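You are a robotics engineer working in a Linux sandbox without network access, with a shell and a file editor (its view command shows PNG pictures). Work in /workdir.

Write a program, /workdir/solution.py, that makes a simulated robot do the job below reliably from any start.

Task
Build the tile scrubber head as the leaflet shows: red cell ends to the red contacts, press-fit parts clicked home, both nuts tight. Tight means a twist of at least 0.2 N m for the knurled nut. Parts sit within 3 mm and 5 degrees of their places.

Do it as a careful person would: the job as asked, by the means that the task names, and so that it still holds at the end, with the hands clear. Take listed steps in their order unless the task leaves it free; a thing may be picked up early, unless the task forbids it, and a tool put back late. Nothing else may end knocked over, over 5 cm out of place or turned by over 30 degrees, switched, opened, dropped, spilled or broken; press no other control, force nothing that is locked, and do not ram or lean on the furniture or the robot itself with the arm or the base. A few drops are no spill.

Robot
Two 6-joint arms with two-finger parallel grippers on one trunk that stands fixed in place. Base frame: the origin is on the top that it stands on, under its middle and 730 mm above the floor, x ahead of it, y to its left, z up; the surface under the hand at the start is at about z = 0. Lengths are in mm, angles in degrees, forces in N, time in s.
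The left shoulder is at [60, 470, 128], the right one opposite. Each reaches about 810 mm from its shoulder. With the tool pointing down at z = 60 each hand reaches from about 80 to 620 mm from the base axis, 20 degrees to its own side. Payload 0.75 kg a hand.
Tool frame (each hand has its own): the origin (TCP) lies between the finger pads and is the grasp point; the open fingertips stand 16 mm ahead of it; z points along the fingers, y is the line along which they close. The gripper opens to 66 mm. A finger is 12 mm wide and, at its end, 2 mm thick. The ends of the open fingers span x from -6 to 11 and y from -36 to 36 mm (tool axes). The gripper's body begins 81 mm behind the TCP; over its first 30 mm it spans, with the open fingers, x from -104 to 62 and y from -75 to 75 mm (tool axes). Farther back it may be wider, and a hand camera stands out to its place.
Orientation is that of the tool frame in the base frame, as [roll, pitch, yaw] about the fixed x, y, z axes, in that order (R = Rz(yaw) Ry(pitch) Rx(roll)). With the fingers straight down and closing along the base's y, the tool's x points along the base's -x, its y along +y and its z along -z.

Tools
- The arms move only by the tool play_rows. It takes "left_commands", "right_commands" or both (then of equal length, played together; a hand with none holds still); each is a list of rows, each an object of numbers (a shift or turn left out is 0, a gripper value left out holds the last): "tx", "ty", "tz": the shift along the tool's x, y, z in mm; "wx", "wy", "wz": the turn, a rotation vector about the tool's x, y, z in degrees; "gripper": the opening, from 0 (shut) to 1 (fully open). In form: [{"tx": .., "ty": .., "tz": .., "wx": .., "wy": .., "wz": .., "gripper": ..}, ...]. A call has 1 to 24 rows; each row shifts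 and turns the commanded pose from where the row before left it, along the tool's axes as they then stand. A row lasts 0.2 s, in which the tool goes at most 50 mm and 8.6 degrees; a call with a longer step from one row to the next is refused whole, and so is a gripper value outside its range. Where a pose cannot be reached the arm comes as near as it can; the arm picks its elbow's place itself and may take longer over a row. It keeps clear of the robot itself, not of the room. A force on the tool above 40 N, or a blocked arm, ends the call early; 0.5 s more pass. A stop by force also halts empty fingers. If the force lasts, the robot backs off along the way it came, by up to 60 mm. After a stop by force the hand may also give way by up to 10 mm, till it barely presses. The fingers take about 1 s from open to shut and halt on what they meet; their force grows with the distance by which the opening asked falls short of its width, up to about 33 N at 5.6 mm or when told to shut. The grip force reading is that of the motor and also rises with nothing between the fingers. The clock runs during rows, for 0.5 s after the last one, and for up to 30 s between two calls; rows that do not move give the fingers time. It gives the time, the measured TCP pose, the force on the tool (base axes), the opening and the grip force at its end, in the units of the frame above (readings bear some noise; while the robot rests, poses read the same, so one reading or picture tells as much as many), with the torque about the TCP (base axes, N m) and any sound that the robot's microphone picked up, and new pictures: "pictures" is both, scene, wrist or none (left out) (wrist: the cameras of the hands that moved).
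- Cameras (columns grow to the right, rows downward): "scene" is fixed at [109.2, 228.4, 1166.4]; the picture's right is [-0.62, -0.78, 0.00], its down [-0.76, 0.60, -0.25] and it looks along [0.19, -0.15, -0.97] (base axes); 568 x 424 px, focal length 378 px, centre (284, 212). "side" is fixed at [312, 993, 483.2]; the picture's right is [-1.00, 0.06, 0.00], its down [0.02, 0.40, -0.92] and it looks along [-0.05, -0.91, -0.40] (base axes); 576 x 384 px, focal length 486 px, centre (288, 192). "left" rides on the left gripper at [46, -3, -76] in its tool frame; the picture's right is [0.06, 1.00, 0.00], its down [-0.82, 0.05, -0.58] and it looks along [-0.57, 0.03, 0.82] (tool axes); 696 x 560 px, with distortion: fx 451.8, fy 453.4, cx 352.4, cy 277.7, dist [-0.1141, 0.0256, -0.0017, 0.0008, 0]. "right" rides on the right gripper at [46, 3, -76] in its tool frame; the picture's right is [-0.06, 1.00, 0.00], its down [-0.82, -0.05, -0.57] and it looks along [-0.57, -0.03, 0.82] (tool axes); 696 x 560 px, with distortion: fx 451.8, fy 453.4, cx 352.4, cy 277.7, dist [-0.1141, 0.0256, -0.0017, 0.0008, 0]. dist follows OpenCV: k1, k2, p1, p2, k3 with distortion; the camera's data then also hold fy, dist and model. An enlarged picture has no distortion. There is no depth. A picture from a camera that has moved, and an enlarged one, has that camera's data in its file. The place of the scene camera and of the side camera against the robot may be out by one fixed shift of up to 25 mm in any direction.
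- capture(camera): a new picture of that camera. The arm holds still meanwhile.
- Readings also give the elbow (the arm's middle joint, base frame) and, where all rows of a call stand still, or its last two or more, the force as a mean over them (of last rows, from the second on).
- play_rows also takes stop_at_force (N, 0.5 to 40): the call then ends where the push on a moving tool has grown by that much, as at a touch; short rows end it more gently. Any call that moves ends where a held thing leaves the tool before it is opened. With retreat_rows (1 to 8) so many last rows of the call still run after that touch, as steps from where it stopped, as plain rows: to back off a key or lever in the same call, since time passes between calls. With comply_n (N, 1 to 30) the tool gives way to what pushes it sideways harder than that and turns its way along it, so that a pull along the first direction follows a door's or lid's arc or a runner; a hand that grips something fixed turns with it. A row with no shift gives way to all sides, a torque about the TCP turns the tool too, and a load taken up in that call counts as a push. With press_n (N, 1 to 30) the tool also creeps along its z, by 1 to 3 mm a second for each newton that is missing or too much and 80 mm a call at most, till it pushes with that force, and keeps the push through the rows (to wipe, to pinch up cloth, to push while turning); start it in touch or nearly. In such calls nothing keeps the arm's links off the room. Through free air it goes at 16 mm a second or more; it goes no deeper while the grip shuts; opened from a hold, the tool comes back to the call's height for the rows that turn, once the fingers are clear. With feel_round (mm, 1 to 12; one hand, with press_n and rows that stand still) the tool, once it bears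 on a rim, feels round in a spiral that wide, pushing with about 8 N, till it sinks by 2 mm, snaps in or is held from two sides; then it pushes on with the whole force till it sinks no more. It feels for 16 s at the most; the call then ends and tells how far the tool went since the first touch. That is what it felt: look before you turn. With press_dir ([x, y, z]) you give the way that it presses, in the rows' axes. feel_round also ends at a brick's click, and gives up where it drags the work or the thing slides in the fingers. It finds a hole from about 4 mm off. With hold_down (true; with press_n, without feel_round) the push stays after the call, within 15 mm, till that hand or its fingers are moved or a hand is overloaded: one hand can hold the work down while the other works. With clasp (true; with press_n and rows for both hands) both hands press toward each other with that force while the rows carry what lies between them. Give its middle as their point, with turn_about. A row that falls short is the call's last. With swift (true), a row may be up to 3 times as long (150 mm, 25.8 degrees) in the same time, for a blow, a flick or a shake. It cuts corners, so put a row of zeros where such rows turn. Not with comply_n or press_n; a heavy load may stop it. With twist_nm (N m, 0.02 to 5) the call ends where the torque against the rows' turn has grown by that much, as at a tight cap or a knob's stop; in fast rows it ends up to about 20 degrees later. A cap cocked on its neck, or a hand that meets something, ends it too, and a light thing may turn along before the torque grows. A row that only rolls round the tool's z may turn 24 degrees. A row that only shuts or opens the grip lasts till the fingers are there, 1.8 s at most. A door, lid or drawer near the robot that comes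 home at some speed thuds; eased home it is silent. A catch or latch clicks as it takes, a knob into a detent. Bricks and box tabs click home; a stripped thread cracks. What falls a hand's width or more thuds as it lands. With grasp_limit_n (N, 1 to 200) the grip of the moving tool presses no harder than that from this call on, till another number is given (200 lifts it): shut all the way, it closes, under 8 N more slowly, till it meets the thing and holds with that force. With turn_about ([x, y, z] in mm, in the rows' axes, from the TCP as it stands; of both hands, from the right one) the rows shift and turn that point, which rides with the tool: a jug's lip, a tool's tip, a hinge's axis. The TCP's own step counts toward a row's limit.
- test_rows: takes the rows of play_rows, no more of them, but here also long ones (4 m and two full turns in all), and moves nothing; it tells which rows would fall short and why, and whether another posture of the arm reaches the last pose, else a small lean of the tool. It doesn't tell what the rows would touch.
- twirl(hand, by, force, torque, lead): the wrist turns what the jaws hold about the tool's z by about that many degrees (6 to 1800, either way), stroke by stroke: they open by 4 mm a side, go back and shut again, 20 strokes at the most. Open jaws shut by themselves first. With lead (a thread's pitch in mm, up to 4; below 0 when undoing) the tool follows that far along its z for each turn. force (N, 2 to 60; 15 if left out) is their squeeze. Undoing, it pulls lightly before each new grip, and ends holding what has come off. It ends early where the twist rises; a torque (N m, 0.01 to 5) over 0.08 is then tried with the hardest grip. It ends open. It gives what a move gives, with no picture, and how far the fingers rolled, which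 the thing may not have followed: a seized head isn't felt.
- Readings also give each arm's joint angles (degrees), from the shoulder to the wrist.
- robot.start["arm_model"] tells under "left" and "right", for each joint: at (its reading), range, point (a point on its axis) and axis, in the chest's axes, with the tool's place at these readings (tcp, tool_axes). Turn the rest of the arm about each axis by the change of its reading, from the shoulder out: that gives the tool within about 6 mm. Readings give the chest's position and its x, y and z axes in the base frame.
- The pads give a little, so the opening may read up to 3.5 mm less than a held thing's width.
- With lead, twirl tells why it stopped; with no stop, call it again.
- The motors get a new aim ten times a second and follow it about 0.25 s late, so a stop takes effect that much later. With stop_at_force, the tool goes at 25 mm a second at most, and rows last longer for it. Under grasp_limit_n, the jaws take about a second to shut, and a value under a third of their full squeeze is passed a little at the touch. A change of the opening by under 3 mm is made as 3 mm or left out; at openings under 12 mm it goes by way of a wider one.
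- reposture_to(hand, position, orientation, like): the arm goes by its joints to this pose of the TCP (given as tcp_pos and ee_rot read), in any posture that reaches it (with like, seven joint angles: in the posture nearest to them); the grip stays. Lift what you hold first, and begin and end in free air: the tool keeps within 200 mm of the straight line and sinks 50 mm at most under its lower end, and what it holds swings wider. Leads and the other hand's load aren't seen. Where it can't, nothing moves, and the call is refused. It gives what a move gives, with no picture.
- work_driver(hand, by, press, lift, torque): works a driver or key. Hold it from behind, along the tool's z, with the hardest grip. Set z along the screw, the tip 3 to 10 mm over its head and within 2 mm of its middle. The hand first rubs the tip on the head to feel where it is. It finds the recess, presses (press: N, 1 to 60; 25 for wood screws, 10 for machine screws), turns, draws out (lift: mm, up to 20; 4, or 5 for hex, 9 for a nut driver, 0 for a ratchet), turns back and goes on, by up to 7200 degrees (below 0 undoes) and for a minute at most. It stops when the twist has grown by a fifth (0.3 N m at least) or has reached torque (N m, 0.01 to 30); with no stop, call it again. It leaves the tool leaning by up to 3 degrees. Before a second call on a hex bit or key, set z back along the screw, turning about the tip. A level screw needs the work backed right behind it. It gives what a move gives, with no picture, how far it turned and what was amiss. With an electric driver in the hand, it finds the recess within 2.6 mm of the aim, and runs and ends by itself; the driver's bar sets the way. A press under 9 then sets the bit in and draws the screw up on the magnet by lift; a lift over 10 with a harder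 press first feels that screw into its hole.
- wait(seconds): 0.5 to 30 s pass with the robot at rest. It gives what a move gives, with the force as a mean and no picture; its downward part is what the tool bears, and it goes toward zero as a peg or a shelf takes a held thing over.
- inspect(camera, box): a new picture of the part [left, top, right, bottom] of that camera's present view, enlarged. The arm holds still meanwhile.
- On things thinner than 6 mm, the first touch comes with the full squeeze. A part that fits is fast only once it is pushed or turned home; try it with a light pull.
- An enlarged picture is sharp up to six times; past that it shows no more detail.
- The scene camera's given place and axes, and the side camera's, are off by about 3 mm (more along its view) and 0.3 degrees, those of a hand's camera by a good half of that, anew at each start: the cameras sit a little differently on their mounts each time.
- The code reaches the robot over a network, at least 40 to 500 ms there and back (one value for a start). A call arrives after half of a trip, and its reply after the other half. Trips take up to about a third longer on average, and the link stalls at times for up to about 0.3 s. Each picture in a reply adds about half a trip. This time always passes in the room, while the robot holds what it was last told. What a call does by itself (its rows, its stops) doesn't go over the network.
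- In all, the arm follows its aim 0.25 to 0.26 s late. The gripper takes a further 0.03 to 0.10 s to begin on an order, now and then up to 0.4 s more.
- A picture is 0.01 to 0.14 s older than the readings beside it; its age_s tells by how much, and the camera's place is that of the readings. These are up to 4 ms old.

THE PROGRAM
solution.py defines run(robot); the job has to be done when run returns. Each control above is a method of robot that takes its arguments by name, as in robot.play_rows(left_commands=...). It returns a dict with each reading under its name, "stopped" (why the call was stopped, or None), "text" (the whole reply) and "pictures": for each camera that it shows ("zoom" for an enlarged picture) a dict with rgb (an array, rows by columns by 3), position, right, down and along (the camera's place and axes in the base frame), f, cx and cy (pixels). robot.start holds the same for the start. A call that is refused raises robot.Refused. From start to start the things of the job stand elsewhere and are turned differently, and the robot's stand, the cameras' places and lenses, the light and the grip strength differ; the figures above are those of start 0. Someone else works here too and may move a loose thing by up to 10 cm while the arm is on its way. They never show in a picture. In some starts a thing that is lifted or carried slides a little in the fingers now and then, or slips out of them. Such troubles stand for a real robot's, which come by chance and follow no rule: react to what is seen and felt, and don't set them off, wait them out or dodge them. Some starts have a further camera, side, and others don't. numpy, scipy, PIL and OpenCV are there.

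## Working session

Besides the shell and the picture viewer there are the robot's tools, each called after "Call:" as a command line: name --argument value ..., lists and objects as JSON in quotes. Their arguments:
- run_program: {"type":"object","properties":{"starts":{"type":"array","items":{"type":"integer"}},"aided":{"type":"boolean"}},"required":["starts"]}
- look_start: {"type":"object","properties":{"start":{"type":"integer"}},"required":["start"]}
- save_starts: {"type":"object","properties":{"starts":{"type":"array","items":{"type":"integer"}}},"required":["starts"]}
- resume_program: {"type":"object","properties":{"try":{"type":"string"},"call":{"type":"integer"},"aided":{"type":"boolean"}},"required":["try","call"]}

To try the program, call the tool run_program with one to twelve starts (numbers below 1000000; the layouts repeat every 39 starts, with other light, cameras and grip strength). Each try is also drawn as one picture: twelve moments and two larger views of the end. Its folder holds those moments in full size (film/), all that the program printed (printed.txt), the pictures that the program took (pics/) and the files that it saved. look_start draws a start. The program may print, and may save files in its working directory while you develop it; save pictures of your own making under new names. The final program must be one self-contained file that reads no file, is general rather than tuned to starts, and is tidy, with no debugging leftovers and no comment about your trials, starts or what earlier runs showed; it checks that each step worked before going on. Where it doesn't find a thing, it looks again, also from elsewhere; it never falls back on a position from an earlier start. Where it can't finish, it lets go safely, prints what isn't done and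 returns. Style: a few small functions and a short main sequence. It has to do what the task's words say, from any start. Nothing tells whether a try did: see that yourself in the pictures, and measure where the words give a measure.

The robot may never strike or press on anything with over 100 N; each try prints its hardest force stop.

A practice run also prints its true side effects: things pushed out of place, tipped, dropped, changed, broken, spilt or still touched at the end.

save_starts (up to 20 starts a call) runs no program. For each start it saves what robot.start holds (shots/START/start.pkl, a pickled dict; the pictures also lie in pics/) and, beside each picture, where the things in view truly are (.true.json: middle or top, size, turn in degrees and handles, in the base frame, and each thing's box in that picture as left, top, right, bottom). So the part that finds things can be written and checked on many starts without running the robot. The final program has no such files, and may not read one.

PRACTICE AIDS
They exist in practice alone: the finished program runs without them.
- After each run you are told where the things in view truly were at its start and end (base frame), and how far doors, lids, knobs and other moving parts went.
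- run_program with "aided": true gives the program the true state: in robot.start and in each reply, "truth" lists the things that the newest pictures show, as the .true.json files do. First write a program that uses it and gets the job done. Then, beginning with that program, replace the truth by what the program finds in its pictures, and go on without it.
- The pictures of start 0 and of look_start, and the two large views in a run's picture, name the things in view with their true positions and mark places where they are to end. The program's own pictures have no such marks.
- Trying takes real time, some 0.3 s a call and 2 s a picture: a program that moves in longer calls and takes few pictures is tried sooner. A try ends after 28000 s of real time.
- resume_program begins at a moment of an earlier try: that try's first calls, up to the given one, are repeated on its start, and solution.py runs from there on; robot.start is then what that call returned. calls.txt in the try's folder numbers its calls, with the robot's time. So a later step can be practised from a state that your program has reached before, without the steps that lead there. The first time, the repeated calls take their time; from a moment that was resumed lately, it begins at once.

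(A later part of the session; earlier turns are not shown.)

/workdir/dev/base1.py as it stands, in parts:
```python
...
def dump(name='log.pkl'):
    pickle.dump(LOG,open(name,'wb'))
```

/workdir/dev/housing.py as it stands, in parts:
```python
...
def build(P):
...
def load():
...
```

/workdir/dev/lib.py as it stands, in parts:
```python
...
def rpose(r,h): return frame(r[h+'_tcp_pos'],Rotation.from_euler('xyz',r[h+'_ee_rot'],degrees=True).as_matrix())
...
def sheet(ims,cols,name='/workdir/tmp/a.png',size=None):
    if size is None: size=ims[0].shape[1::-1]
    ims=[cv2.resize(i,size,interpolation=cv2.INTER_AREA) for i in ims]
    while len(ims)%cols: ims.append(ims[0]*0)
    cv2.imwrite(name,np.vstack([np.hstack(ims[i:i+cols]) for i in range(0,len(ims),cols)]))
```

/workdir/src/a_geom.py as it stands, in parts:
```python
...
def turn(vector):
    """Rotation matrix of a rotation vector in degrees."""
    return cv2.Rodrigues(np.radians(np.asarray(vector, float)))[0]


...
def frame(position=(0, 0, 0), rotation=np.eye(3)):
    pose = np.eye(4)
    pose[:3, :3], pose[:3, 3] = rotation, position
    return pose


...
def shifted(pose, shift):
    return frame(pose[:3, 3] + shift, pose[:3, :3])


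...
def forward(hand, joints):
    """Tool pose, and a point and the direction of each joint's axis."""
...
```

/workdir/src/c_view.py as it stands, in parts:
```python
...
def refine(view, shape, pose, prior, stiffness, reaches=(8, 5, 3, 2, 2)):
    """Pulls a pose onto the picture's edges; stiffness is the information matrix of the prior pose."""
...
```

```bash
cd /workdir; cat dev/lib.py dev/fitlib.py dev/housing.py dev/base1.py
```

```text
import glob,pickle,sys,time
for f in sorted(glob.glob('/workdir/src/[a-y]_*.py')): exec(compile(open(f).read(),f,'exec'))
np.set_printoptions(precision=2,suppress=True,linewidth=200)
def rpose(r,h): return frame(r[h+'_tcp_pos'],Rotation.from_euler('xyz',r[h+'_ee_rot'],degrees=True).as_matrix())
def draw(view,items,k=1,gamma=.65,im=None):
    if im is None: im=(255*(view.rgb[:,:,::-1]/255.)**gamma).astype(np.uint8); im=cv2.resize(im,None,fx=k,fy=k,interpolation=cv2.INTER_CUBIC)
    for it in items:
        shape,pose=it[:2];col=it[2] if len(it)>2 else (255,0,255)
        _,e=view.visible_edges(shape,pose)
        for p in view.pixels(apply(pose,e[:,:3])): cv2.circle(im,tuple(((p+.5)*k*16-8).astype(int)),14,col,-1,cv2.LINE_AA,4)
    return im
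def sheet(ims,cols,name='/workdir/tmp/a.png',size=None):
    if size is None: size=ims[0].shape[1::-1]
    ims=[cv2.resize(i,size,interpolation=cv2.INTER_AREA) for i in ims]
    while len(ims)%cols: ims.append(ims[0]*0)
    cv2.imwrite(name,np.vstack([np.hstack(ims[i:i+cols]) for i in range(0,len(ims),cols)]))
exec(open('/workdir/dev/lib.py').read())
def finger_shape(sign):
    sh=Shape()
    def sec(z,x0,x1,t): return [[x,sign*y,z] for x in (x0,x1) for y in (0,t)]
    sh.solid(sec(15.2,-2.6,8.2,1.2)+sec(-42,-21,21,21)).solid(sec(-42,-21,21,21)+sec(-45,-22,27,23)+sec(-52,-24,29,24)+sec(-76,-20,20,24))
    return sh
FING=[finger_shape(-1),finger_shape(1)]
def wrist_view(r,h,pic=None):
    pic=pic or r['pictures'][h];T=rpose(r,h);w=r[h+'_gripper_width']
    return View(pic,screens=[(f,T@frame([0,s*w/2,0]),1.2) for f,s in zip(FING,(-1,1))])
def realign(view,pose,shift):
    # turn about the eye so that the pose moves by this pixel shift
    eye=view.pose[:3,3];c=view.pose[:3,:3]
    R=turn(np.degrees(c@np.array([-shift[1],shift[0],0])/view.focal[0]))
    return frame(eye+R@(pose[:3,3]-eye),R@pose[:3,:3])
def fit_params(build,P,free,obs,rounds=(4,3,2,2),sig=3.0):
    """obs: list of dict(view,pose,prior,stiff). joint fit of params."""
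    for reach in rounds:
        sh=build(P);n=len(free);H=np.eye(n)/sig**2;g=np.zeros(n)
        alt=[build({**P,k:P[k]+.002}) for k in free];sc=[]
        for o in obs:
            v=o['view'];f=refine(v,sh,o['pose'],o['prior'],o['stiff'],(reach,reach));o['pose']=f.pose;o['score']=f.score;sc.append(f.score)
            idx,e=v.visible_edges(sh,o['pose'])
            if len(e)<12: continue
            pts,px,nr=v.trace(e,o['pose']);off,st=v.match(px,nr,reach+1);A=v.pull(pts,nr,o['pose'][:3,3]);eye=apply(inv(o['pose']),v.pose[:3,3])
            n0=len(sh.candidates(eye));B=[]
            for a in alt:
                c=a.candidates(eye)
                B.append(((v.pixels(apply(o['pose'],c[idx,:3]))-px)*nr).sum(1)/.002 if len(c)==n0 else np.zeros(len(idx)))
            B=np.array(B).T;w=e[:,6]*st/(1+(off/(.6*reach))**2)**2
            Haa=(A.T*w)@A+o['stiff'];Hab=(A.T*w)@B;ga=(A.T*w)@off-o['stiff']@gap(o['prior'],o['pose'])
            H+=(B.T*w)@B-Hab.T@np.linalg.solve(Haa,Hab);g+=(B.T*w)@off-Hab.T@np.linalg.solve(Haa,ga)
        d=np.linalg.solve(H,g)
        for k,x in zip(free,d): P[k]+=float(np.clip(x*1.2,-2,2))
        print('reach',reach,'score %.3f'%np.mean(sc),'max step %.2f'%np.abs(d).max())
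    print({k:round(P[k],2) for k in P})
    return P
exec(open('/workdir/dev/fitlib.py').read())
def build(P):
    g=type('o',(),P);s=Shape(2.5)
    s.outline(rectangle((2*g.ix,2*g.iy)),g.rim).outline(rectangle((2*g.ix,2*g.iy)),g.deck)
    for k in (-1,1):
        s.line([k*g.ox,-112,g.rim],[k*g.ox,112,g.rim]).line([-65,k*g.oy,g.rim],[65,k*g.oy,g.rim])
        s.solid([[k*x,y,z] for x in (g.ix,g.ox) for y in (-g.oy,g.oy) for z in (0,g.rim)]).solid([[x,k*y,z] for x in (-g.ox,g.ox) for y in (g.iy,g.oy) for z in (0,g.rim)])
        for y in (g.p1,g.p2): s.turned([(g.br,g.deck,1),(g.br,g.bt,1),(g.pr,g.bt,1),(g.pr,g.pt-1.2,0),(g.pr2,g.pt,1)],(g.px,k*y))
        s.turned([(g.sr,g.deck,1),(g.sr,g.st,1),(g.tr,g.st,1),(g.tr,g.tt-1.2,0),(g.tr2,g.tt,1)],(k*g.sx,0))
        cy=k*g.cy
        s.block((g.bw,g.bl),g.deck,g.bh,(g.cx,cy),0)
        for j in (-1,1):
            s.block((g.kw,g.kt),g.deck,g.kh,(g.cx,cy+j*g.ky))
            for i in (-1,1): s.block((g.lw,g.ll),g.deck,g.lh,(g.cx+i*g.lx,cy+j*g.ly))
    s.ring(g.wr,g.deck,(g.wx,g.wy))
    s.block((g.fw,g.fl),g.deck,g.fh,(g.fx,g.fy)).outline(rectangle((g.fiw,g.fil),(g.fx,g.fy)),g.fh)
    s.block((g.mw,g.ml),g.deck,g.mh,(g.mx,g.my)).outline(rectangle((g.miw,g.mil),(g.mx,g.my)),g.mh)
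    return s
P=dict(ix=70,iy=117,ox=73,oy=120,rim=58,deck=22,p1=18.3,p2=61,px=0,br=6.3,bt=38,pr=2.8,pr2=2,pt=51,sr=7,st=58,tr=3,tr2=2,tt=76,sx=58,
 cy=57,cx=-45,bw=10,bl=52,bh=24,kw=17,kt=3,kh=40,ky=36.5,lw=3,ll=6,lh=34,lx=11,ly=25,wr=14.5,wx=26,wy=18.3,fw=18,fl=24.5,fh=31,fx=44,fy=79,fiw=11,fil=17,mw=26,ml=38.5,mh=31,mx=44,my=-56,miw=19,mil=31)
def load():
    obs=[]
    for run,hy in (('004_start0',0),('005_start0',0),('005_start1',-50),('005_start2',0)):
        L=pickle.load(open(f'/workdir/runs/{run}/log.pkl','rb'))
        for i,x in enumerate(L):
            h,r=x[0],x[2]
            if h in SIDE and h in r['pictures'] and not (run[:3]=='004' and i>60):
                H=frame([400,hy,17]);obs.append(dict(run=run,h=h,r=r,view=wrist_view(r,h),pose=H,prior=H,stiff=firmness(30,6)))
    return obs
if __name__=='__main__':
    obs=load();sh=build(P);t=time.time()
    for o in obs:
        v=o['view'];c=best_shifts(v,sh,o['pose'],64,4,3)
        fits=[refine(v,sh,realign(v,o['pose'],s),o['prior'],o['stiff'],(16,12,8,8,5,3)) for _,s in c]
        f=max(fits,key=lambda f:f.score);o['pose']=f.pose;o['score']=f.score
    print(time.time()-t,np.array([o['score'] for o in obs]))
    sheet([draw(o['view'],[(sh,o['pose'])]) for o in [obs[i] for i in (1,7,14,17,46,50)]],3)
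    pickle.dump([o['pose'] for o in obs],open('/workdir/tmp/hp.pkl','wb'))
import numpy as np, pickle, cv2, math, time
from scipy.spatial.transform import Rotation as Rot
np.set_printoptions(precision=2,suppress=True,linewidth=200)
LOG=[]
def rx(a): return Rot.from_euler('x',a,degrees=True).as_matrix()
def ry(a): return Rot.from_euler('y',a,degrees=True).as_matrix()
def rz(a): return Rot.from_euler('z',a,degrees=True).as_matrix()
def tf(R=np.eye(3),p=(0,0,0)):
    T=np.eye(4);T[:3,:3]=R;T[:3,3]=p;return T
SG={'left':-1,'right':1}
def shoulder(h): return np.array([60,-470.*SG[h],128.])
def fk(h,q):
    s=SG[h];R=rz(s*q[0])@ry(q[1]);p=shoulder(h)+R@[60,0,300];R=R@ry(q[2]);p=p+R@[0,0,300]
    R=R@rz(s*q[3])@ry(q[4])@rz(s*q[5]);return tf(R,p+R@[0,0,200])
def ik(h,T):
    s=SG[h];w=T[:3,3]-200*T[:3,2]-shoulder(h);a=math.hypot(60,300);d=np.linalg.norm(w)
    q0=s*math.degrees(math.atan2(w[1],w[0]))
    c=(d*d-a*a-300*300)/(2*a*300)
    if c>1: return None
    bend=math.acos(c);off=math.atan2(60,300)
    q1=math.degrees(math.atan2(math.hypot(w[0],w[1]),w[2])-math.atan2(300*math.sin(bend),a+300*c)-off);q2=math.degrees(bend+off)
    M=(rz(s*q0)@ry(q1+q2)).T@T[:3,:3]
    e=Rot.from_matrix(M).as_euler('ZYZ',degrees=True)
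    return np.array([q0,q1,q2,s*e[0],e[1],s*e[2]])
def pose(r,h): return tf(Rot.from_euler('xyz',r[h+'_ee_rot'],degrees=True).as_matrix(),r[h+'_tcp_pos'])
def mk(h,p,tilt=0,spin=0):
    d=np.array(p)-shoulder(h);az=math.degrees(math.atan2(d[1],d[0]))
    return tf(rz(az)@ry(180-tilt)@rz(spin),p)
def rows_between(A,B,step=40,ang=8,nmin=1):
    rv=Rot.from_matrix(A[:3,:3].T@B[:3,:3]).as_rotvec(degrees=True)
    d=B[:3,3]-A[:3,3]
    n=max(nmin,int(np.ceil(max(np.linalg.norm(d)/step,np.linalg.norm(rv)/ang))))
    rows=[];R=A[:3,:3]
    for i in range(n):
        t=R.T@d/n; w=rv/n
        rows.append(dict(tx=t[0],ty=t[1],tz=t[2],wx=w[0],wy=w[1],wz=w[2])); R=R@Rot.from_rotvec(w,degrees=True).as_matrix()
    return rows
def timed(f,tag,cmd=None,**k):
    t=time.time();r=f(**k);LOG.append((tag,cmd,dict(r),time.time()-t));return r
class Arm:
    def __init__(s,robot,h):
        s.robot=robot;s.h=h;s.r=robot.start;s.cmd=pose(s.r,h)
    def play(s,rows,**k):
        s.r=timed(s.robot.play_rows,s.h,s.cmd.copy(),**{s.h+'_commands':rows},**k)
        if s.r['stopped'] or 'out of reach' in s.r['text']:
            print('!!',s.r['stopped'],[l for l in s.r['text'].split('\n') if 'reach' in l])
            if s.r['stopped']: s.cmd=pose(s.r,s.h)
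        return s.r
    def go(s,T,pictures='none',gripper=None,step=45,still=0,nmin=1,**k):
        assert ik(s.h,T) is not None
        rows=rows_between(s.cmd,T,step,nmin=nmin)+[{} for _ in range(still)]; s.cmd=T.copy()
        if gripper is not None: rows[0]['gripper']=gripper
        while len(rows)>24: s.play(rows[:24]); rows=rows[24:]
        if pictures!='none': k['pictures']=pictures
        return s.play(rows,**k)
def dump(name='log.pkl'):
    pickle.dump(LOG,open(name,'wb'))
```

View /workdir/start0/pics/000_scene.png

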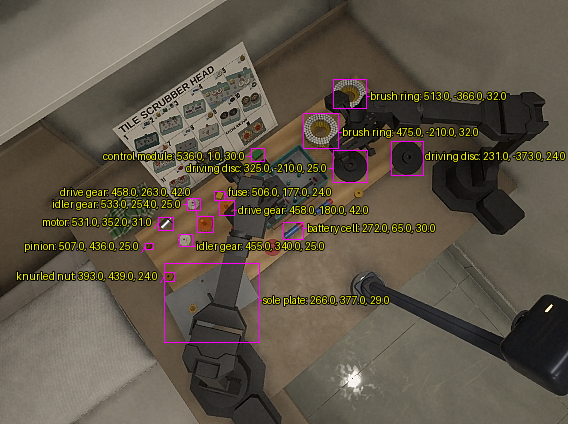

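```bash
cd /workdir; cat solution.py | tail -60; ls tmp pics | head -60; cat shots/0/pics/*scene*.true.json | head -c 2500
```

```text
def dump(name='log.pkl'):
    pickle.dump(LOG,open(name,'wb'))
def proj(p,P):
    d=np.array(P)-p['position'];z=d@p['along'];return np.array([p['f']*(d@p['right'])/z+p['cx'],p['f']*(d@p['down'])/z+p['cy']])
def run(robot):
    L=Arm(robot,'left');R=Arm(robot,'right')
    LOG.append(('start',None,dict(robot.start),0))
    truth=robot.start['truth']
    T={}
    for t in truth: T.setdefault(t['name'],[]).append(t)
    key=tuple(int(v) for v in T['motor'][0]['centre'][:2])
    plan={(514,498):['idler gear','motor','knurled nut','fuse','pinion'],(549,398):['idler gear','pinion','motor','fuse','knurled nut'],
          (499,281):['drive gear','sole plate','battery cell','idler gear'],(525,290):['motor','brush lock','knurled nut','drive gear','pinion'],
          (531,352):['driving disc','brush ring','control module'],(543,365):['fuse','control module','grip'],(544,339):['grip','hand']}[key]
    def home(A): A.go(mk(A.h,[280,-SG[A.h]*280,220],5))
    def park(A): A.go(mk(A.h,[150,-SG[A.h]*250,240],0))
    park(R);park(L)
    timed(robot.capture,'scene',camera='scene')
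    sc=robot.start['pictures']['scene']
    for x in (270,480):
        for y in (-400,-130,130,400):
            u,v=proj(sc,[x,y,20]);w=sc['f']*200/1150
            try: timed(robot.inspect,'zoom',camera='scene',box=[max(0,u-w),max(0,v-w*.75),min(568,u+w),min(424,v+w*.75)])
            except robot.Refused as e: print(e)
    last=None
    for name in plan:
        if name=='grip':
            L.go(mk('left',[330,400,200],0))
            for g in (1,.75,.5,.25,0): L.play([{'gripper':g},{}],pictures='wrist')
            sd=robot.start['pictures']['side']
            for sp,g in ((0,1),(90,1),(90,0),(-90,.5),(170,.5)):
                L.go(mk('left',[330,400,200],0,sp),gripper=g,still=4)
                u,v=proj(sd,[330,400,290]);timed(robot.inspect,'sidezoom',L.cmd,camera='side',box=[max(0,u-150),max(0,v-110),min(576,u+150),min(384,v+110)])
            L.go(mk('left',[330,400,200],0),gripper=1);park(L);continue
        if name=='hand':
            R.go(tf(rz(90)@ry(180-55),[300,-80,230]))
            for sp,g in ((0,1),(90,1),(90,.3),(-90,0),(170,.5)):
                L.go(tf(rz(-90)@ry(180)@rz(sp),[300,80,200]),gripper=g,still=4)
                timed(robot.capture,'hand',L.cmd,camera='right')
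            continue
        for t in T[name]:
            c=np.array(t['centre']);A=L if c[1]>-20 else R
            if last not in (None,A): home(last);park(last)
            last=A
            d=np.linalg.norm((c-shoulder(A.h))[:2]);tilt=np.clip((d-500)/4,0,30)
            big=t['size'][0]>100
            for sp,h in ((0,110 if big else 60),(70,90 if big else 45)):
                p=c+[0,0,0];p[2]=t['foot_top_z'][1]+h
                if c[0]>480 and abs(c[1])<280: p[2]+=15
                if abs(c[1])<150: p[2]=max(p[2],125)
                M=mk(A.h,p,tilt,sp*-SG[A.h]);M[:3,3]+=M[:3,0]*h*.5*(c[0]>450)
                up=M.copy();up[2,3]=max(up[2,3],150)
                if sp==0:
                    U=A.cmd.copy();U[2,3]=max(U[2,3],150);A.go(U);A.go(up)
                A.go(M,'wrist')
                if not big:
                    u,v=proj(A.r['pictures'][A.h],c);w=110
                    try: timed(robot.inspect,'zoom'+name,camera=A.h,box=[max(0,u-w),max(0,v-w*.8),min(696,u+w),min(560,v+w*.8)])
                    except robot.Refused as e: print(e)
    dump()
pics:

tmp:
a.png
a.py
b.png
c.png
hp.pkl
hp2.pkl
m0.png
m9.png
mont.py
{"time_s": 0.0, "things": [{"name": "sole plate", "centre": [266.0, 377.0, 29.0], "size": [240.0, 146.0, 23.0], "yaw": 83.0, "tilt": 0, "foot_top_z": [17.0, 40.0], "box": [164, 263, 259, 342]}, {"name": "idler gear", "centre": [455.0, 340.0, 25.0], "size": [35.0, 35.0, 15.0], "yaw": -90.0, "tilt": 0, "foot_top_z": [17.0, 32.0], "box": [179, 234, 192, 246]}, {"name": "drive gear", "centre": [458.0, 180.0, 42.0], "size": [47.0, 47.0, 50.0], "yaw": -90.0, "tilt": 0, "foot_top_z": [17.0, 67.0], "box": [219, 200, 234, 215]}, {"name": "driving disc", "centre": [325.0, -210.0, 25.0], "size": [109.0, 109.0, 16.0], "yaw": -90.0, "tilt": 0, "foot_top_z":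 [17.0, 33.0], "box": [333, 150, 367, 182]}, {"name": "brush ring", "centre": [475.0, -210.0, 32.0], "size": [109.0, 109.0, 29.0], "yaw": -90.0, "tilt": 0, "foot_top_z": [17.0, 46.0], "box": [303, 113, 338, 148]}, {"name": "idler gear", "centre": [533.0, 254.0, 25.0], "size": [35.0, 35.0, 15.0], "yaw": 176.0, "tilt": 0, "foot_top_z": [17.0, 32.0], "box": [187, 198, 200, 210]}, {"name": "drive gear", "centre": [458.0, 263.0, 42.0], "size": [47.0, 47.0, 50.0], "yaw": -90.0, "tilt": 0, "foot_top_z": [17.0, 67.0], "box": [197, 216, 213, 232]}, {"name": "driving disc", "centre": [231.0, -373.0, 24.0], "size": [109.0, 109.0, 16.0], "yaw": -7.0, "tilt": 18, "foot_top_z": [-2.0, 50.0], "box": [391, 141, 423, 175]}, {"name": "brush ring", "centre": [513.0, -366.0, 32.0], "size": [109.0, 109.0, 29.0], "yaw": 145.0, "tilt": 0, "foot_top_z": [17.0, 46.0], "box": [333, 79, 366, 108]}, {"name": "motor", "centre": [531.0, 352.0, 31.0], "size": [28.0, 28.0, 45.0], "yaw": -170.0, "tilt": 90, "foot_top_z": [14.0, 47.0], "box": [158, 217, 173, 230]}, {"name": "pinion", "centre": [507.0, 436.0, 25.0], "size": [17.0, 17.0, 16.0], "yaw": -136.0, "tilt": 0, "foot_top_z": [17.0, 33.0], "box": [145, 243, 153, 249]}, {"name": "control module", "centre": [536.0, 1.0, 30.0], "size": [34.0, 22.0, 26.0], "yaw": 92.0, "tilt": 0, "foot_top_z": [17.0, 43.0], "box": [251, 148, 264, 161]}, {"name": "fuse", "centre": [506.0, 177.0, 24.0], "size": [20.0, 14.0, 26.0], "yaw": -62.0, "tilt": 90, "foot_top_z": [17.0, 31.0], "box": [214, 191, 224, 200]}, {"name": "battery cell", "centre": [272.0, 65.0, 30.0], "size": [65.0, 18.0, 18.0], "yaw": -90.0, "tilt": 5, "foot_top_z": [20.0, 40.0], "box": [283, 222, 303, 239]}, {"name": "knurled nut", "centre": [393.0, 439.0, 24.0], "size": [26.0, 26.0, 14.0], "yaw": 100.0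, "tilt": 0, "foot_top_z": [17.0, 31.0], "box"
```

```bash
cd /workdir; cat > tmp/a.py <<'EOF'
exec(open('/workdir/dev/housing.py').read().split("if __name__")[0])
d=pickle.load(open('tmp/hp2.pkl','rb'))
print(type(d),len(d))
obs=load()
Pf,poses=(d if isinstance(d,tuple) or len(d)==2 else (None,d))
print(type(poses[0]))
sh=build(Pf)
out=[]
for o,p in zip(obs,poses):
    if isinstance(p,(tuple,list)): p=p[0]
    f=refine(o['view'],sh,p,o['prior'],o['stiff'],(3,2))
    T=rpose(o['r'],o['h']);Tt=o['prior']@inv(f.pose)@T
    q=np.array(o['r'][o['h']+'_joint angles'])[[0,1,3,4,5,6]]
    print(o['run'][-6:],o['h'][0],'%.2f'%f.score,q.round(0),gap(T,Tt).round(1))
    out.append(dict(run=o['run'],h=o['h'],q=q,T=T,Tt=Tt,score=f.score,info=f.information,fit=f.pose,H=o['prior'],cam=o['view'].pose))
pickle.dump(out,open('tmp/err.pkl','wb'))
EOF
python3 tmp/a.py
```

```text
<class 'tuple'> 2
<class 'numpy.ndarray'>
start0 l 0.69 [ 53.  49.  14.  -0. 117.  53.] [ 1.9  1.4  1.5  0.   1.2 -1.1]
start0 l 0.71 [54. 41. 46. -0. 95. 53.] [ 1.8  0.5  0.5 -0.1  1.3 -0.6]
start0 l 0.71 [50. 31. 68.  0. 83. 50.] [ 1.3  1.2 -0.2 -0.2  1.3 -0.4]
start0 l 0.71 [ 56.  58.  15.   0. 107.  56.] [ 2.2  0.7 -0.1 -0.   1.3 -0.9]
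start0 l 0.69 [56. 36. 59.  0. 87. 56.] [ 1.1  0.6 -0.1 -0.   1.4 -0.4]
start0 l 0.66 [51. 45. 40.  0. 95. 51.] [ 2.2  0.5  0.1 -0.   1.3 -0.7]
start0 l 0.69 [53. 41. 51.  0. 90.  9.] [ 4.2  2.1 -0.2 -0.2  1.5 -0.6]
start0 l 0.67 [ 54.  40.  51.  -0.  90. -36.] [ 6.3  1.4 -0.5 -0.2  1.4 -0.6]
start0 l 0.65 [ 54.  40.  52.  -0.  90. -81.] [ 7.6 -0.6 -0.8 -0.1  1.4 -0.6]
start0 l 0.69 [ 56.  56.  15. -10. 118. -54.] [ 7.3  0.8  0.1 -0.1  1.7 -0.9]
start0 l 0.69 [ 56.  57.  13. -10. 120. -52.] [ 7.6  1.   0.4 -0.1  1.7 -1. ]
start0 l 0.69 [ 45.  28.  71.  26.  72. -65.] [ 7.5  0.7 -0.6 -0.6  0.9 -0.7]
start0 l 0.71 [51. 35. 54.  7. 89. -8.] [ 5.1  2.3  0.1 -0.3  1.3 -0.8]
start0 l 0.72 [51. 35. 54.  7. 89. 37.] [ 2.7  1.5  0.6 -0.3  1.3 -0.7]
start0 r 0.25 [ 53.  49.  16.   0. 115.  53.] [-7.2 21.9  7.8  0.5 -3.6  0.5]
start0 r 0.74 [53. 39. 48.  0. 93. 53.] [-4.  -5.2  5.4  5.4  1.9 -2.3]
start0 r 0.75 [55. 45. 38.  0. 96. 54.] [-3.2 -3.8  4.6  5.3  2.2 -2. ]
start0 l 0.75 [55. 22. 69. -0. 65.  0.] [ 4.9  3.1 -1.2  0.2  1.2 -0.6]
start0 l 0.73 [55. 23. 77. -0. 54.  0.] [ 5.1  2.6 -1.9  0.1  1.1 -0.4]
start0 l 0.69 [56. 30. 70. -0. 50. 50.] [ 3.2  1.4 -3.3  0.2  1.  -0.4]
start0 l 0.69 [55. 25. 76. -0. 69. 90.] [ 0.8 -0.5 -0.8  0.1  1.2 -0.4]
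start0 l 0.71 [ 55.  26.  72.  -1.  62. -49.] [ 7.   1.4 -1.1  0.1  1.2 -0.3]
start0 l 0.71 [56. 26. 74. -1. 81.  0.] [ 3.9  2.7 -0.4 -0.1  1.3 -0.5]
start0 l 0.73 [55. 23. 85. -1. 33.  1.] [ 6.1  3.  -4.   0.3  1.  -0.1]
start0 l 0.73 [55. 23. 79. -1. 53.  0.] [ 5.1  2.7 -2.5  0.1  1.  -0.4]
start0 r 0.78 [55. 22. 69. -0. 65.  0.] [-1.9 -7.4  9.3  5.5  2.4 -2.4]
start0 r 0.75 [55. 23. 78. -0. 54.  0.] [-0.1 -7.   9.1  5.5  2.3 -3. ]
start0 r 0.73 [55. 30. 71. -0. 50. 50.] [ 0.4 -7.5  8.2  5.5  2.4 -2.9]
start0 r 0.72 [55. 25. 77. -1. 70. 90.] [-3.6 -3.   6.   5.3  2.2 -3.2]
start0 r 0.76 [ 55.  26.  72.  -1.  62. -49.] [-0.3 -4.9  7.7  5.5  2.3 -2.9]
start0 r 0.46 [56. 26. 74. -1. 81. -0.] [-3.   1.8 -0.1  5.3  0.7 -3. ]
start0 r 0.77 [54. 23. 85. -1. 33.  0.] [  2.6 -10.2   9.3   5.4   2.3  -3.5]
start0 r 0.74 [55. 23. 79. -1. 53.  0.] [ 0.2 -6.5  8.   5.7  2.2 -3.1]
start1 l 0.71 [55. 22. 68.  0. 65.  0.] [ 1.8 -1.4  3.2 -0.3 -0.4 -3.1]
start1 l 0.71 [55. 23. 77.  0. 54. -0.] [ 2.8 -1.9  2.2 -0.4 -0.5 -2.9]
start1 l 0.68 [55. 29. 72.  0. 49. 50.] [ 3.4 -2.4  1.9 -0.3 -0.9 -2.8]
start1 l 0.70 [55. 25. 77. -0. 69. 90.] [ 2.8 -3.8  1.9 -0.9  0.1 -3.1]
start1 l 0.69 [ 55.  25.  73.  -0.  62. -49.] [ 3.1 -1.5  1.6 -0.5 -0.2 -3.1]
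start1 l 0.71 [56. 25. 74. -0. 81.  0.] [ 1.9 -3.2  1.1 -1.4  0.8 -3.4]
start1 l 0.72 [55. 22. 86. -1. 33.  1.] [ 3.5 -0.7  1.2  0.1 -1.1 -2.4]
start1 l 0.70 [55. 22. 79. -0. 53.  0.] [ 3.2 -2.   1.2 -0.4 -0.5 -2.9]
start1 r 0.78 [54. 22. 70. -1. 64.  1.] [ 1.  -4.2  0.5  0.4 -0.8  1.4]
start1 r 0.77 [54. 24. 77. -1. 54.  1.] [ 1.4 -2.9 -0.4  0.4 -0.9  1.5]
start1 r 0.75 [55. 31. 71. -1. 50. 50.] [ 1.8 -1.4 -0.5  0.4 -1.1  1.5]
start1 r 0.70 [54. 26. 77. -1. 69. 90.] [ 2.2 -1.3 -1.   0.3 -0.7  1.5]
start1 r 0.73 [ 54.  27.  73.  -1.  62. -50.] [ 2.  -3.7 -0.9  0.5 -0.7  1.5]
start1 r 0.72 [55. 27. 75. -1. 80.  0.] [ 0.9 -3.  -1.   0.7 -0.4  1.6]
start1 r 0.76 [54. 24. 86. -1. 33.  1.] [ 0.9 -2.4 -0.8  0.2 -1.2  1.2]
start1 r 0.76 [54. 24. 79. -1. 53.  0.] [ 1.3 -2.7 -1.1  0.5 -0.9  1.5]
start2 l 0.69 [55. 21. 68. -1. 65.  1.] [ 2.4 -7.5  5.7 -1.2 -1.1 -1.9]
start2 l 0.69 [55. 23. 76. -1. 55.  1.] [ 2.4 -8.9  9.5 -1.5 -1.5 -1.9]
start2 l 0.67 [55. 30. 70. -0. 51. 50.] [ 2.  -8.4  4.9 -1.3 -1.7 -2.2]
start2 l 0.66 [55. 25. 76. -1. 70. 90.] [  2.1 -10.2   2.4  -1.9  -1.3  -2.3]
start2 l 0.69 [ 55.  26.  72.  -0.  63. -50.] [ 2.1 -9.5  4.1 -1.5 -1.2 -1.4]
start2 l 0.64 [56. 26. 74. -1. 81.  0.] [  3.5 -10.9   2.2  -2.2  -1.3  -3. ]
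start2 l 0.70 [55. 23. 85. -1. 33.  1.] [ 0.8 -7.6  4.9 -0.7 -1.4 -1.7]
start2 l 0.69 [55. 23. 78. -0. 54.  0.] [  3.7 -10.3   3.5  -2.1  -1.8  -2. ]
start2 r 0.75 [54. 22. 70. -0. 65. -0.] [  2.5 -11.9  -1.   -0.4   0.9   0.1]
start2 r 0.74 [54. 23. 78. -0. 54.  0.] [ 4.7 -5.6 -0.7 -0.2  0.7  0.3]
start2 r 0.72 [55. 30. 72. -0. 50. 50.] [ 4.1 -5.2 -3.9 -0.4  0.2  1. ]
start2 r 0.73 [55. 26. 77. -0. 69. 89.] [ 4.1 -3.5 -3.4 -0.   0.3  0.7]
start2 r 0.74 [ 55.  27.  72.  -1.  62. -50.] [ 4.5 -6.8 -4.  -0.1  1.  -0.4]
start2 r 0.72 [56. 27. 75. -1. 81. -0.] [ 3.9 -6.1 -3.1  0.1  0.6  0.4]
start2 r 0.72 [54. 23. 86. -1. 33.  0.] [ 3.5 -7.2 -6.4 -1.1  1.1  0.4]
start2 r 0.74 [54. 24. 79. -0. 53. -0.] [ 5.7 -4.8 -4.4  0.5  0.2  0.2]
```

```bash
cd /workdir; cat > tmp/a.py <<'EOF'
exec(open('/workdir/dev/housing.py').read().split("if __name__")[0])
obs=load()
print(obs[0]['r']['pictures']['left'].keys())
print([ (o['run'][-1],o['r']['pictures'][o['h']].get('age_s')) for o in obs])
print(obs[-1]['r']['text'])
E=pickle.load(open('tmp/err.pkl','rb'))
from scipy.optimize import least_squares
for st in '012':
  for h in SIDE:
    D=[e for e in E if e['run'][-1]==st and e['h']==h and e['score']>.6]
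    def model(x,e):
        T=forward(h,e['q']+x[:6])[0]
        T0=forward(h,e['q'])[0]
        T=T@inv(T0)@e['T']
        return shifted(T,x[6:9])@frame(x[9:12],turn(x[12:15]))
    def res(x):
        return np.r_[np.concatenate([gap(model(x,e),e['Tt'])/[.5,.5,.5,.15,.15,.15] for e in D]),x/np.r_[[1,1,1,3,3,3],[3]*3,[2]*3,[.2]*3]]
    s=least_squares(res,np.zeros(15),loss='soft_l1')
    print(st,h,s.x.round(2)); print(np.array([gap(model(s.x,e),e['Tt']) for e in D]).round(1).T)
EOF
python3 tmp/a.py
```

```text
dict_keys(['position', 'right', 'down', 'along', 'f', 'cx', 'cy', 'fy', 'dist', 'model', 'age_s', 'rgb'])
[('0', 0.029), ('0', 0.041), ('0', 0.037), ('0', 0.014), ('0', 0.044), ('0', 0.042), ('0', 0.03), ('0', 0.029), ('0', 0.017), ('0', 0.046), ('0', 0.027), ('0', 0.025), ('0', 0.027), ('0', 0.015), ('0', 0.044), ('0', 0.046), ('0', 0.044), ('0', 0.041), ('0', 0.025), ('0', 0.026), ('0', 0.016), ('0', 0.044), ('0', 0.015), ('0', 0.035), ('0', 0.033), ('0', 0.044), ('0', 0.039), ('0', 0.036), ('0', 0.034), ('0', 0.041), ('0', 0.049), ('0', 0.026), ('0', 0.046), ('1', 0.039), ('1', 0.027), ('1', 0.044), ('1', 0.018), ('1', 0.025), ('1', 0.032), ('1', 0.016), ('1', 0.028), ('1', 0.042), ('1', 0.03), ('1', 0.037), ('1', 0.021), ('1', 0.018), ('1', 0.035), ('1', 0.019), ('1', 0.031), ('2', 0.136), ('2', 0.139), ('2', 0.116), ('2', 0.117), ('2', 0.12), ('2', 0.141), ('2', 0.108), ('2', 0.111), ('2', 0.132), ('2', 0.112), ('2', 0.132), ('2', 0.109), ('2', 0.123), ('2', 0.123), ('2', 0.134), ('2', 0.113)]
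time: 67.3
left_tcp_pos: [197.1, 598.6, 257.3]
left_ee_rot: [-178.2, -0.1, -137.1]
left_contact_force: [-2.4, -3.2, -1.2]
left_moment: [-0.02, 0.07, 0.03]
left_gripper_width: 66.0
left_finger_force: 0.0
left_joint angles: [-45.0, -32.0, 0.0, 113.7, 1.8, 98.4, -1.9]
left_elbow: [-17.0, 392.9, 414.0]
right_tcp_pos: [382.0, -23.9, 130.3]
right_ee_rot: [-179.4, 24.1, -125.2]
right_contact_force: [-9.8, -12.6, -2.7]
right_moment: [0.1, -0.22, 0.02]
right_gripper_width: 66.0
right_finger_force: 0.0
right_joint angles: [54.4, 23.9, 0.0, 78.8, -0.5, 53.3, -0.1]
right_elbow: [161.9, -326.9, 377.9]
right joints allow a turn about the tool's z of: [170.0, -170.0]
chest position: [-0.1, -0.1, 127.8]
chest axes: [[1.0, 0.0, 0.0], [0.0, 1.0, 0.0], [0.0, 0.0, 1.0]]
stops so far: 1, the hardest at 48 N
0 left [-0.23  0.01  0.1   1.17  0.66 -0.86  7.46 -2.   -0.47  2.67  1.92 -0.9   0.03 -0.06  0.  ]
[[-0.3  0.1 -0.2  0.  -0.5  0.5  0.4  0.   0.  -0.2  0.1  0.1  0.3  0.3  0.2  0.   0.2 -0.2 -0.2 -0.4 -0.2  0. ]
 [ 0.4 -0.3  0.6 -0.4 -0.4 -0.3 -0.  -0.2 -0.   0.   0.1  0.2  0.3  0.1  0.6 -0.2 -0.3  0.1 -0.1  0.4 -0.1 -0.1]
 [ 1.5  0.3 -0.4 -0.1 -0.2  0.1 -0.2 -0.5 -0.6 -0.1  0.2 -0.4  0.3  0.4  1.3  0.7 -0.2 -0.   0.1 -0.3 -0.3 -0. ]
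 [ 0.1  0.   0.1 -0.   0.   0.1 -0.  -0.1  0.  -0.1 -0.  -0.1 -0.   0.   0.1 -0.  -0.   0.  -0.  -0.1  0.1 -0. ]
 [ 0.  -0.1 -0.   0.   0.  -0.1  0.1 -0.  -0.   0.1  0.1 -0.1  0.   0.1  0.1  0.  -0.   0.   0.  -0.1  0.1 -0. ]
 [ 0.1  0.   0.1  0.   0.1  0.1 -0.  -0.  -0.  -0.  -0.1 -0.  -0.   0.  -0.1 -0.  -0.1 -0.   0.1 -0.  -0.  -0. ]]
0 right [ -1.15  -0.44  -0.35   4.68  -2.35   1.11  -4.07 -13.49  -2.5    0.74  -1.04  -0.66  -0.     0.02   0.  ]
[[-0.4  0.3 -0.  -0.   0.4 -0.  -0.  -0.8  0.3]
 [-1.3  0.4 -1.1 -0.2  0.2  0.   0.2  0.2  0.3]
 [ 0.3 -0.5  1.1  0.8 -0.7  0.3 -0.1 -0.6 -0.2]
 [ 0.1  0.  -0.1  0.  -0.  -0.   0.1 -0.1  0.2]
 [ 0.   0.2  0.  -0.  -0.1  0.1  0.  -0.  -0.1]
 [-0.3 -0.3 -0.1  0.   0.2  0.   0.   0.1  0. ]]
1 left [-0.35  0.2  -0.61  1.33 -0.1  -3.81  2.52  0.06 -1.38  0.72 -0.63 -1.23  0.16 -0.07  0.01]
[[-0.4  0.1  0.3 -0.1  0.1 -0.1 -0.3  0.4]
 [ 0.4 -0.  -0.3  0.1 -0.  -0.2  0.2 -0.1]
 [ 1.4  0.4 -0.1  0.2  0.  -0.3 -0.4 -0.5]
 [ 0.1 -0.   0.   0.  -0.  -0.1  0.  -0.1]
 [ 0.1  0.  -0.  -0.  -0.  -0.1  0.1 -0. ]
 [ 0.1 -0.  -0.1  0.1  0.  -0.1 -0.  -0. ]]
1 right [ 0.07 -0.1  -0.27  0.04 -0.33 -1.48  1.66 -5.02 -2.7   1.07  0.9   0.82 -0.07 -0.16 -0.01]
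[[ 0.   0.2  0.4  0.   0.  -0.2 -0.5  0. ]
 [-1.1 -0.1  0.3 -0.1  0.1  0.   0.2  0. ]
 [ 1.2  0.3 -0.4 -0.1 -0.   0.4 -0.4 -0.3]
 [-0.   0.   0.1 -0.1  0.1 -0.1  0.   0.1]
 [ 0.1  0.   0.  -0.  -0.  -0.1 -0.  -0. ]
 [-0.   0.   0.1  0.  -0.1  0.  -0.1  0.1]]
2 left [ 0.22  0.36 -0.54  0.43 -1.89 -2.01  0.9  -1.62 -1.   -0.08  0.37 -2.98  0.1   0.01  0.01]
[[ 0.2  0.1  0.3 -0.5 -0.4  0.1 -1.   1.3]
 [ 1.5  0.  -0.1 -0.2  0.2 -0.2  0.2 -1.3]
 [ 0.9  4.7  0.1 -0.5 -0.1  0.4 -0.8 -1.2]
 [ 0.3 -0.1  0.2 -0.1 -0.  -0.3  0.5 -0.7]
 [ 0.3  0.  -0.  -0.1  0.1 -0.5  0.4 -0.3]
 [ 0.2  0.1 -0.2 -0.2  0.7 -0.8 -0.   0. ]]
2 right [-0.26  0.23 -0.29  0.42  0.58 -0.65  4.67 -3.92 -3.61  1.28  0.63 -1.15 -0.22 -0.05 -0.  ]
[[-1.2  0.8  0.1 -0.  -0.3  0.3 -1.   1.8]
 [-5.8  0.5 -0.   0.5  0.1 -0.5 -0.9  1.3]
 [ 3.1  3.5  0.2 -0.4 -0.1 -0.3 -1.4 -0.2]
 [-0.3  0.  -0.2  0.1  0.2  0.1 -0.8  0.7]
 [ 0.3  0.1 -0.1 -0.1  0.3 -0.2  0.7 -0.4]
 [-0.3 -0.1  0.7  0.4 -0.7  0.1  0.2 -0.1]]
```

```bash
cd /workdir
cat > tmp/a.py <<'EOF'
exec(open('/workdir/dev/fitlib.py').read())
Z={}
for s in (0,1,2,3,4,7,9):
    L=pickle.load(open(f'runs/006_start{s}/log.pkl','rb'))
    for i,x in enumerate(L):
        if x[0].startswith('zoom') and len(x[0])>4:
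            Z.setdefault(x[0][4:],[]).append((s,i,x[2]['pictures']['zoom']['rgb']))
for k in Z: print(k,[(s,i) for s,i,_ in Z[k]],Z[k][0][2].shape)
def im(z): return (255*(z[2][:,:,::-1]/255.)**.7).astype(np.uint8)
sheet([im(z) for z in Z['fuse']+Z['control module']],4,'tmp/a.png',(400,320))
sheet([im(z) for z in Z['motor']+Z['pinion']],4,'tmp/b.png',(400,320))
EOF
python3 tmp/a.py
```

```text
control module [(0, 33), (0, 35), (9, 21), (9, 23)] (562, 696, 3)
motor [(1, 15), (1, 17), (2, 27), (2, 29), (4, 33), (4, 35)] (562, 696, 3)
brush lock [(1, 21), (1, 23)] (562, 696, 3)
knurled nut [(1, 27), (1, 29), (2, 33), (2, 35), (4, 45), (4, 47)] (562, 696, 3)
drive gear [(1, 33), (1, 35), (1, 39), (1, 41), (7, 15), (7, 17), (7, 21), (7, 23)] (562, 696, 3)
pinion [(1, 45), (1, 47), (2, 45), (2, 47), (4, 27), (4, 29)] (562, 696, 3)
idler gear [(2, 15), (2, 17), (2, 21), (2, 23), (4, 15), (4, 17), (4, 21), (4, 23), (7, 37), (7, 39), (7, 43), (7, 45)] (562, 696, 3)
fuse [(2, 39), (2, 41), (4, 39), (4, 41), (9, 15), (9, 17)] (562, 696, 3)
battery cell [(7, 31), (7, 33)] (562, 696, 3)
```

View /workdir/tmp/a.png

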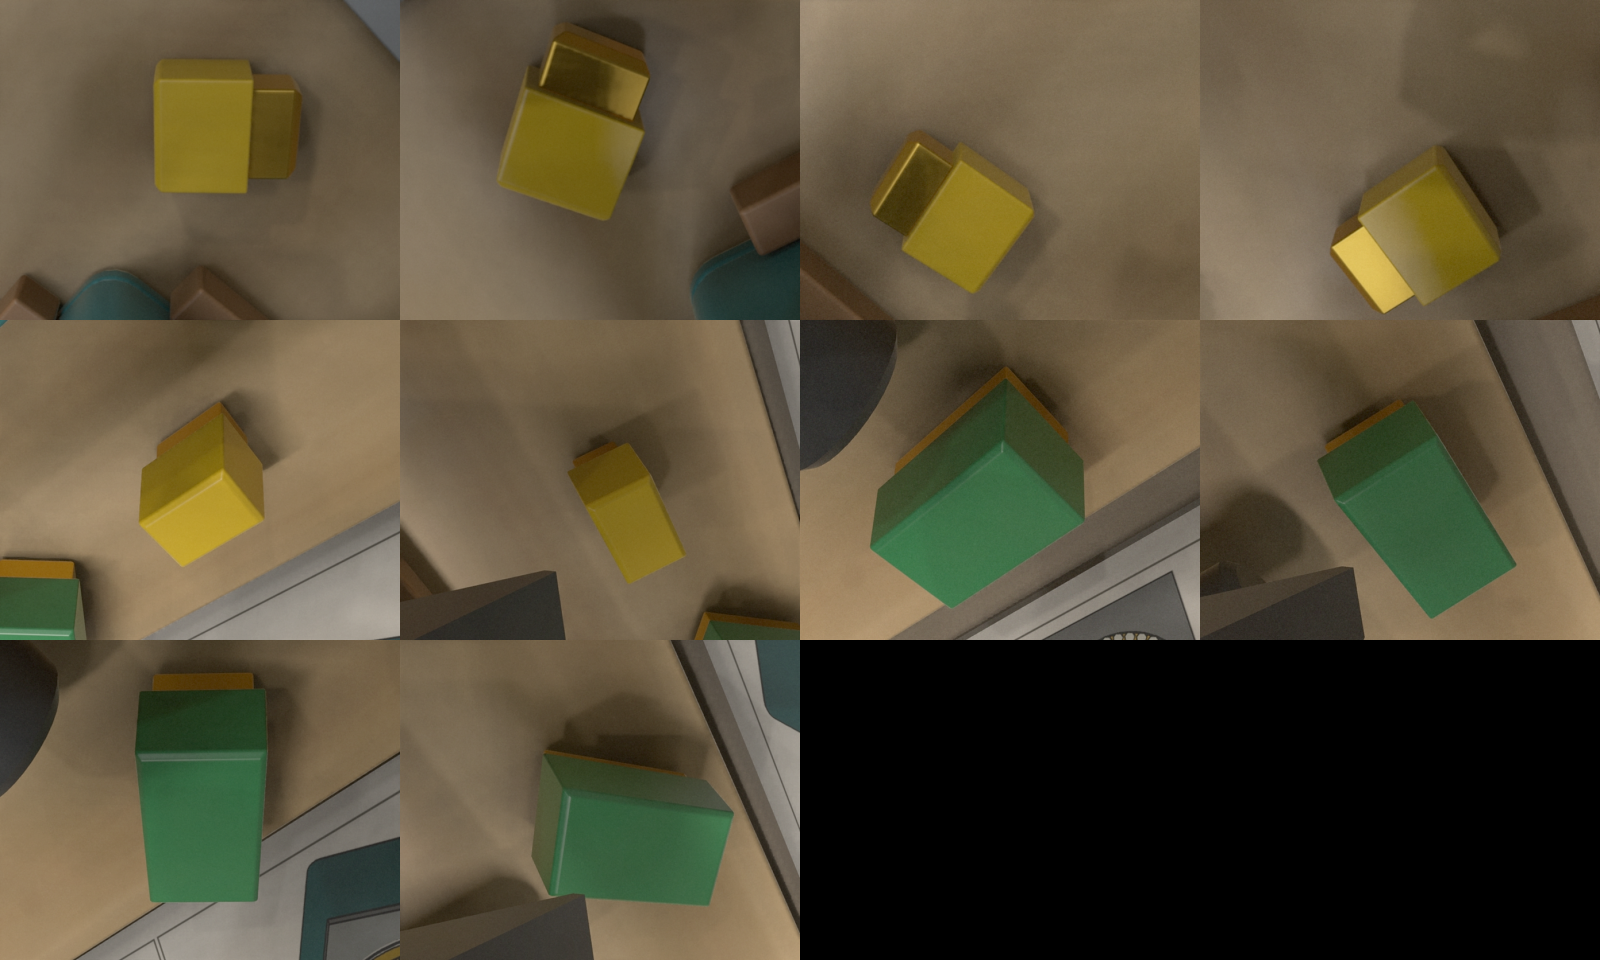

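View /workdir/tmp/b.png

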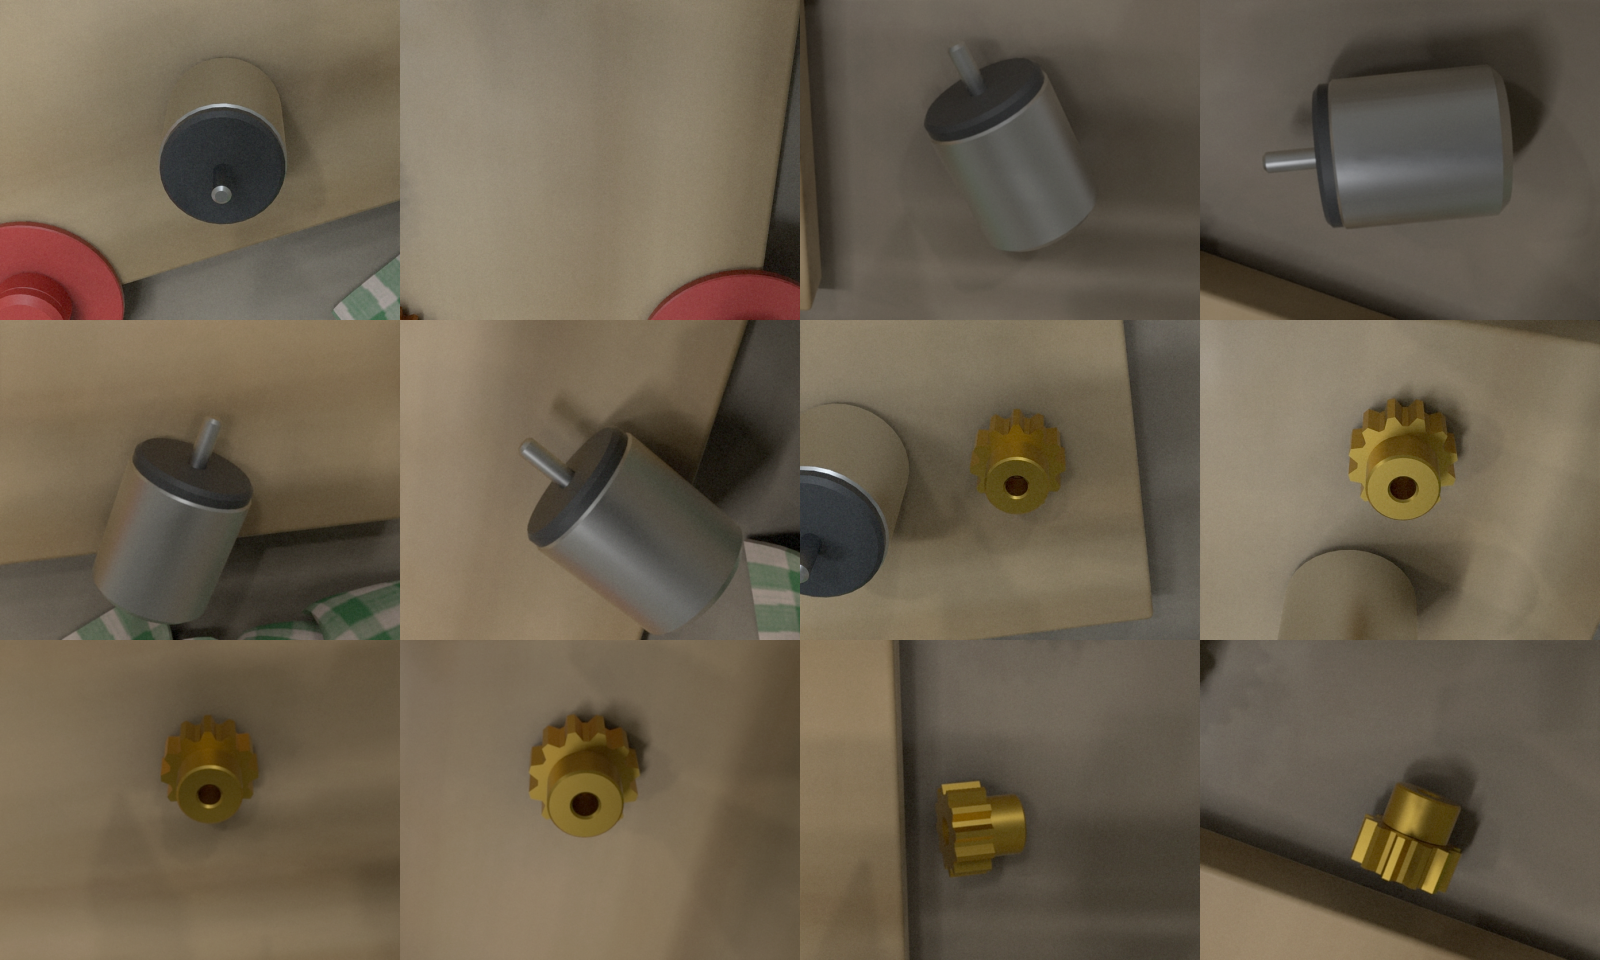

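```bash
cd /workdir; cat >> tmp/a.py <<'EOF'
sheet([im(z) for z in Z['knurled nut']+Z['brush lock']+Z['battery cell']+Z['drive gear'][:6]],4,'tmp/a.png',(380,304))
W=[]
for s,idx in ((0,None),(7,None)):
    L=pickle.load(open(f'runs/006_start{s}/log.pkl','rb'))
    for i,x in enumerate(L):
        if x[0] in SIDE and x[2]['pictures']: W.append((s,i,x[2]['pictures'][x[0]]['rgb']))
print([(s,i) for s,i,_ in W])
sheet([im(z) for z in Z['idler gear'][:8]]+[im(W[i]) for i in (0,1,3,5,7,14,15,16)],4,'tmp/b.png',(380,304))
EOF
python3 tmp/a.py | tail -1
```

```text
[(0, 14), (0, 15), (0, 18), (0, 19), (0, 22), (0, 23), (0, 26), (0, 27), (0, 32), (0, 34), (7, 14), (7, 16), (7, 20), (7, 22), (7, 26), (7, 27), (7, 30), (7, 32), (7, 36), (7, 38), (7, 42), (7, 44)]
```

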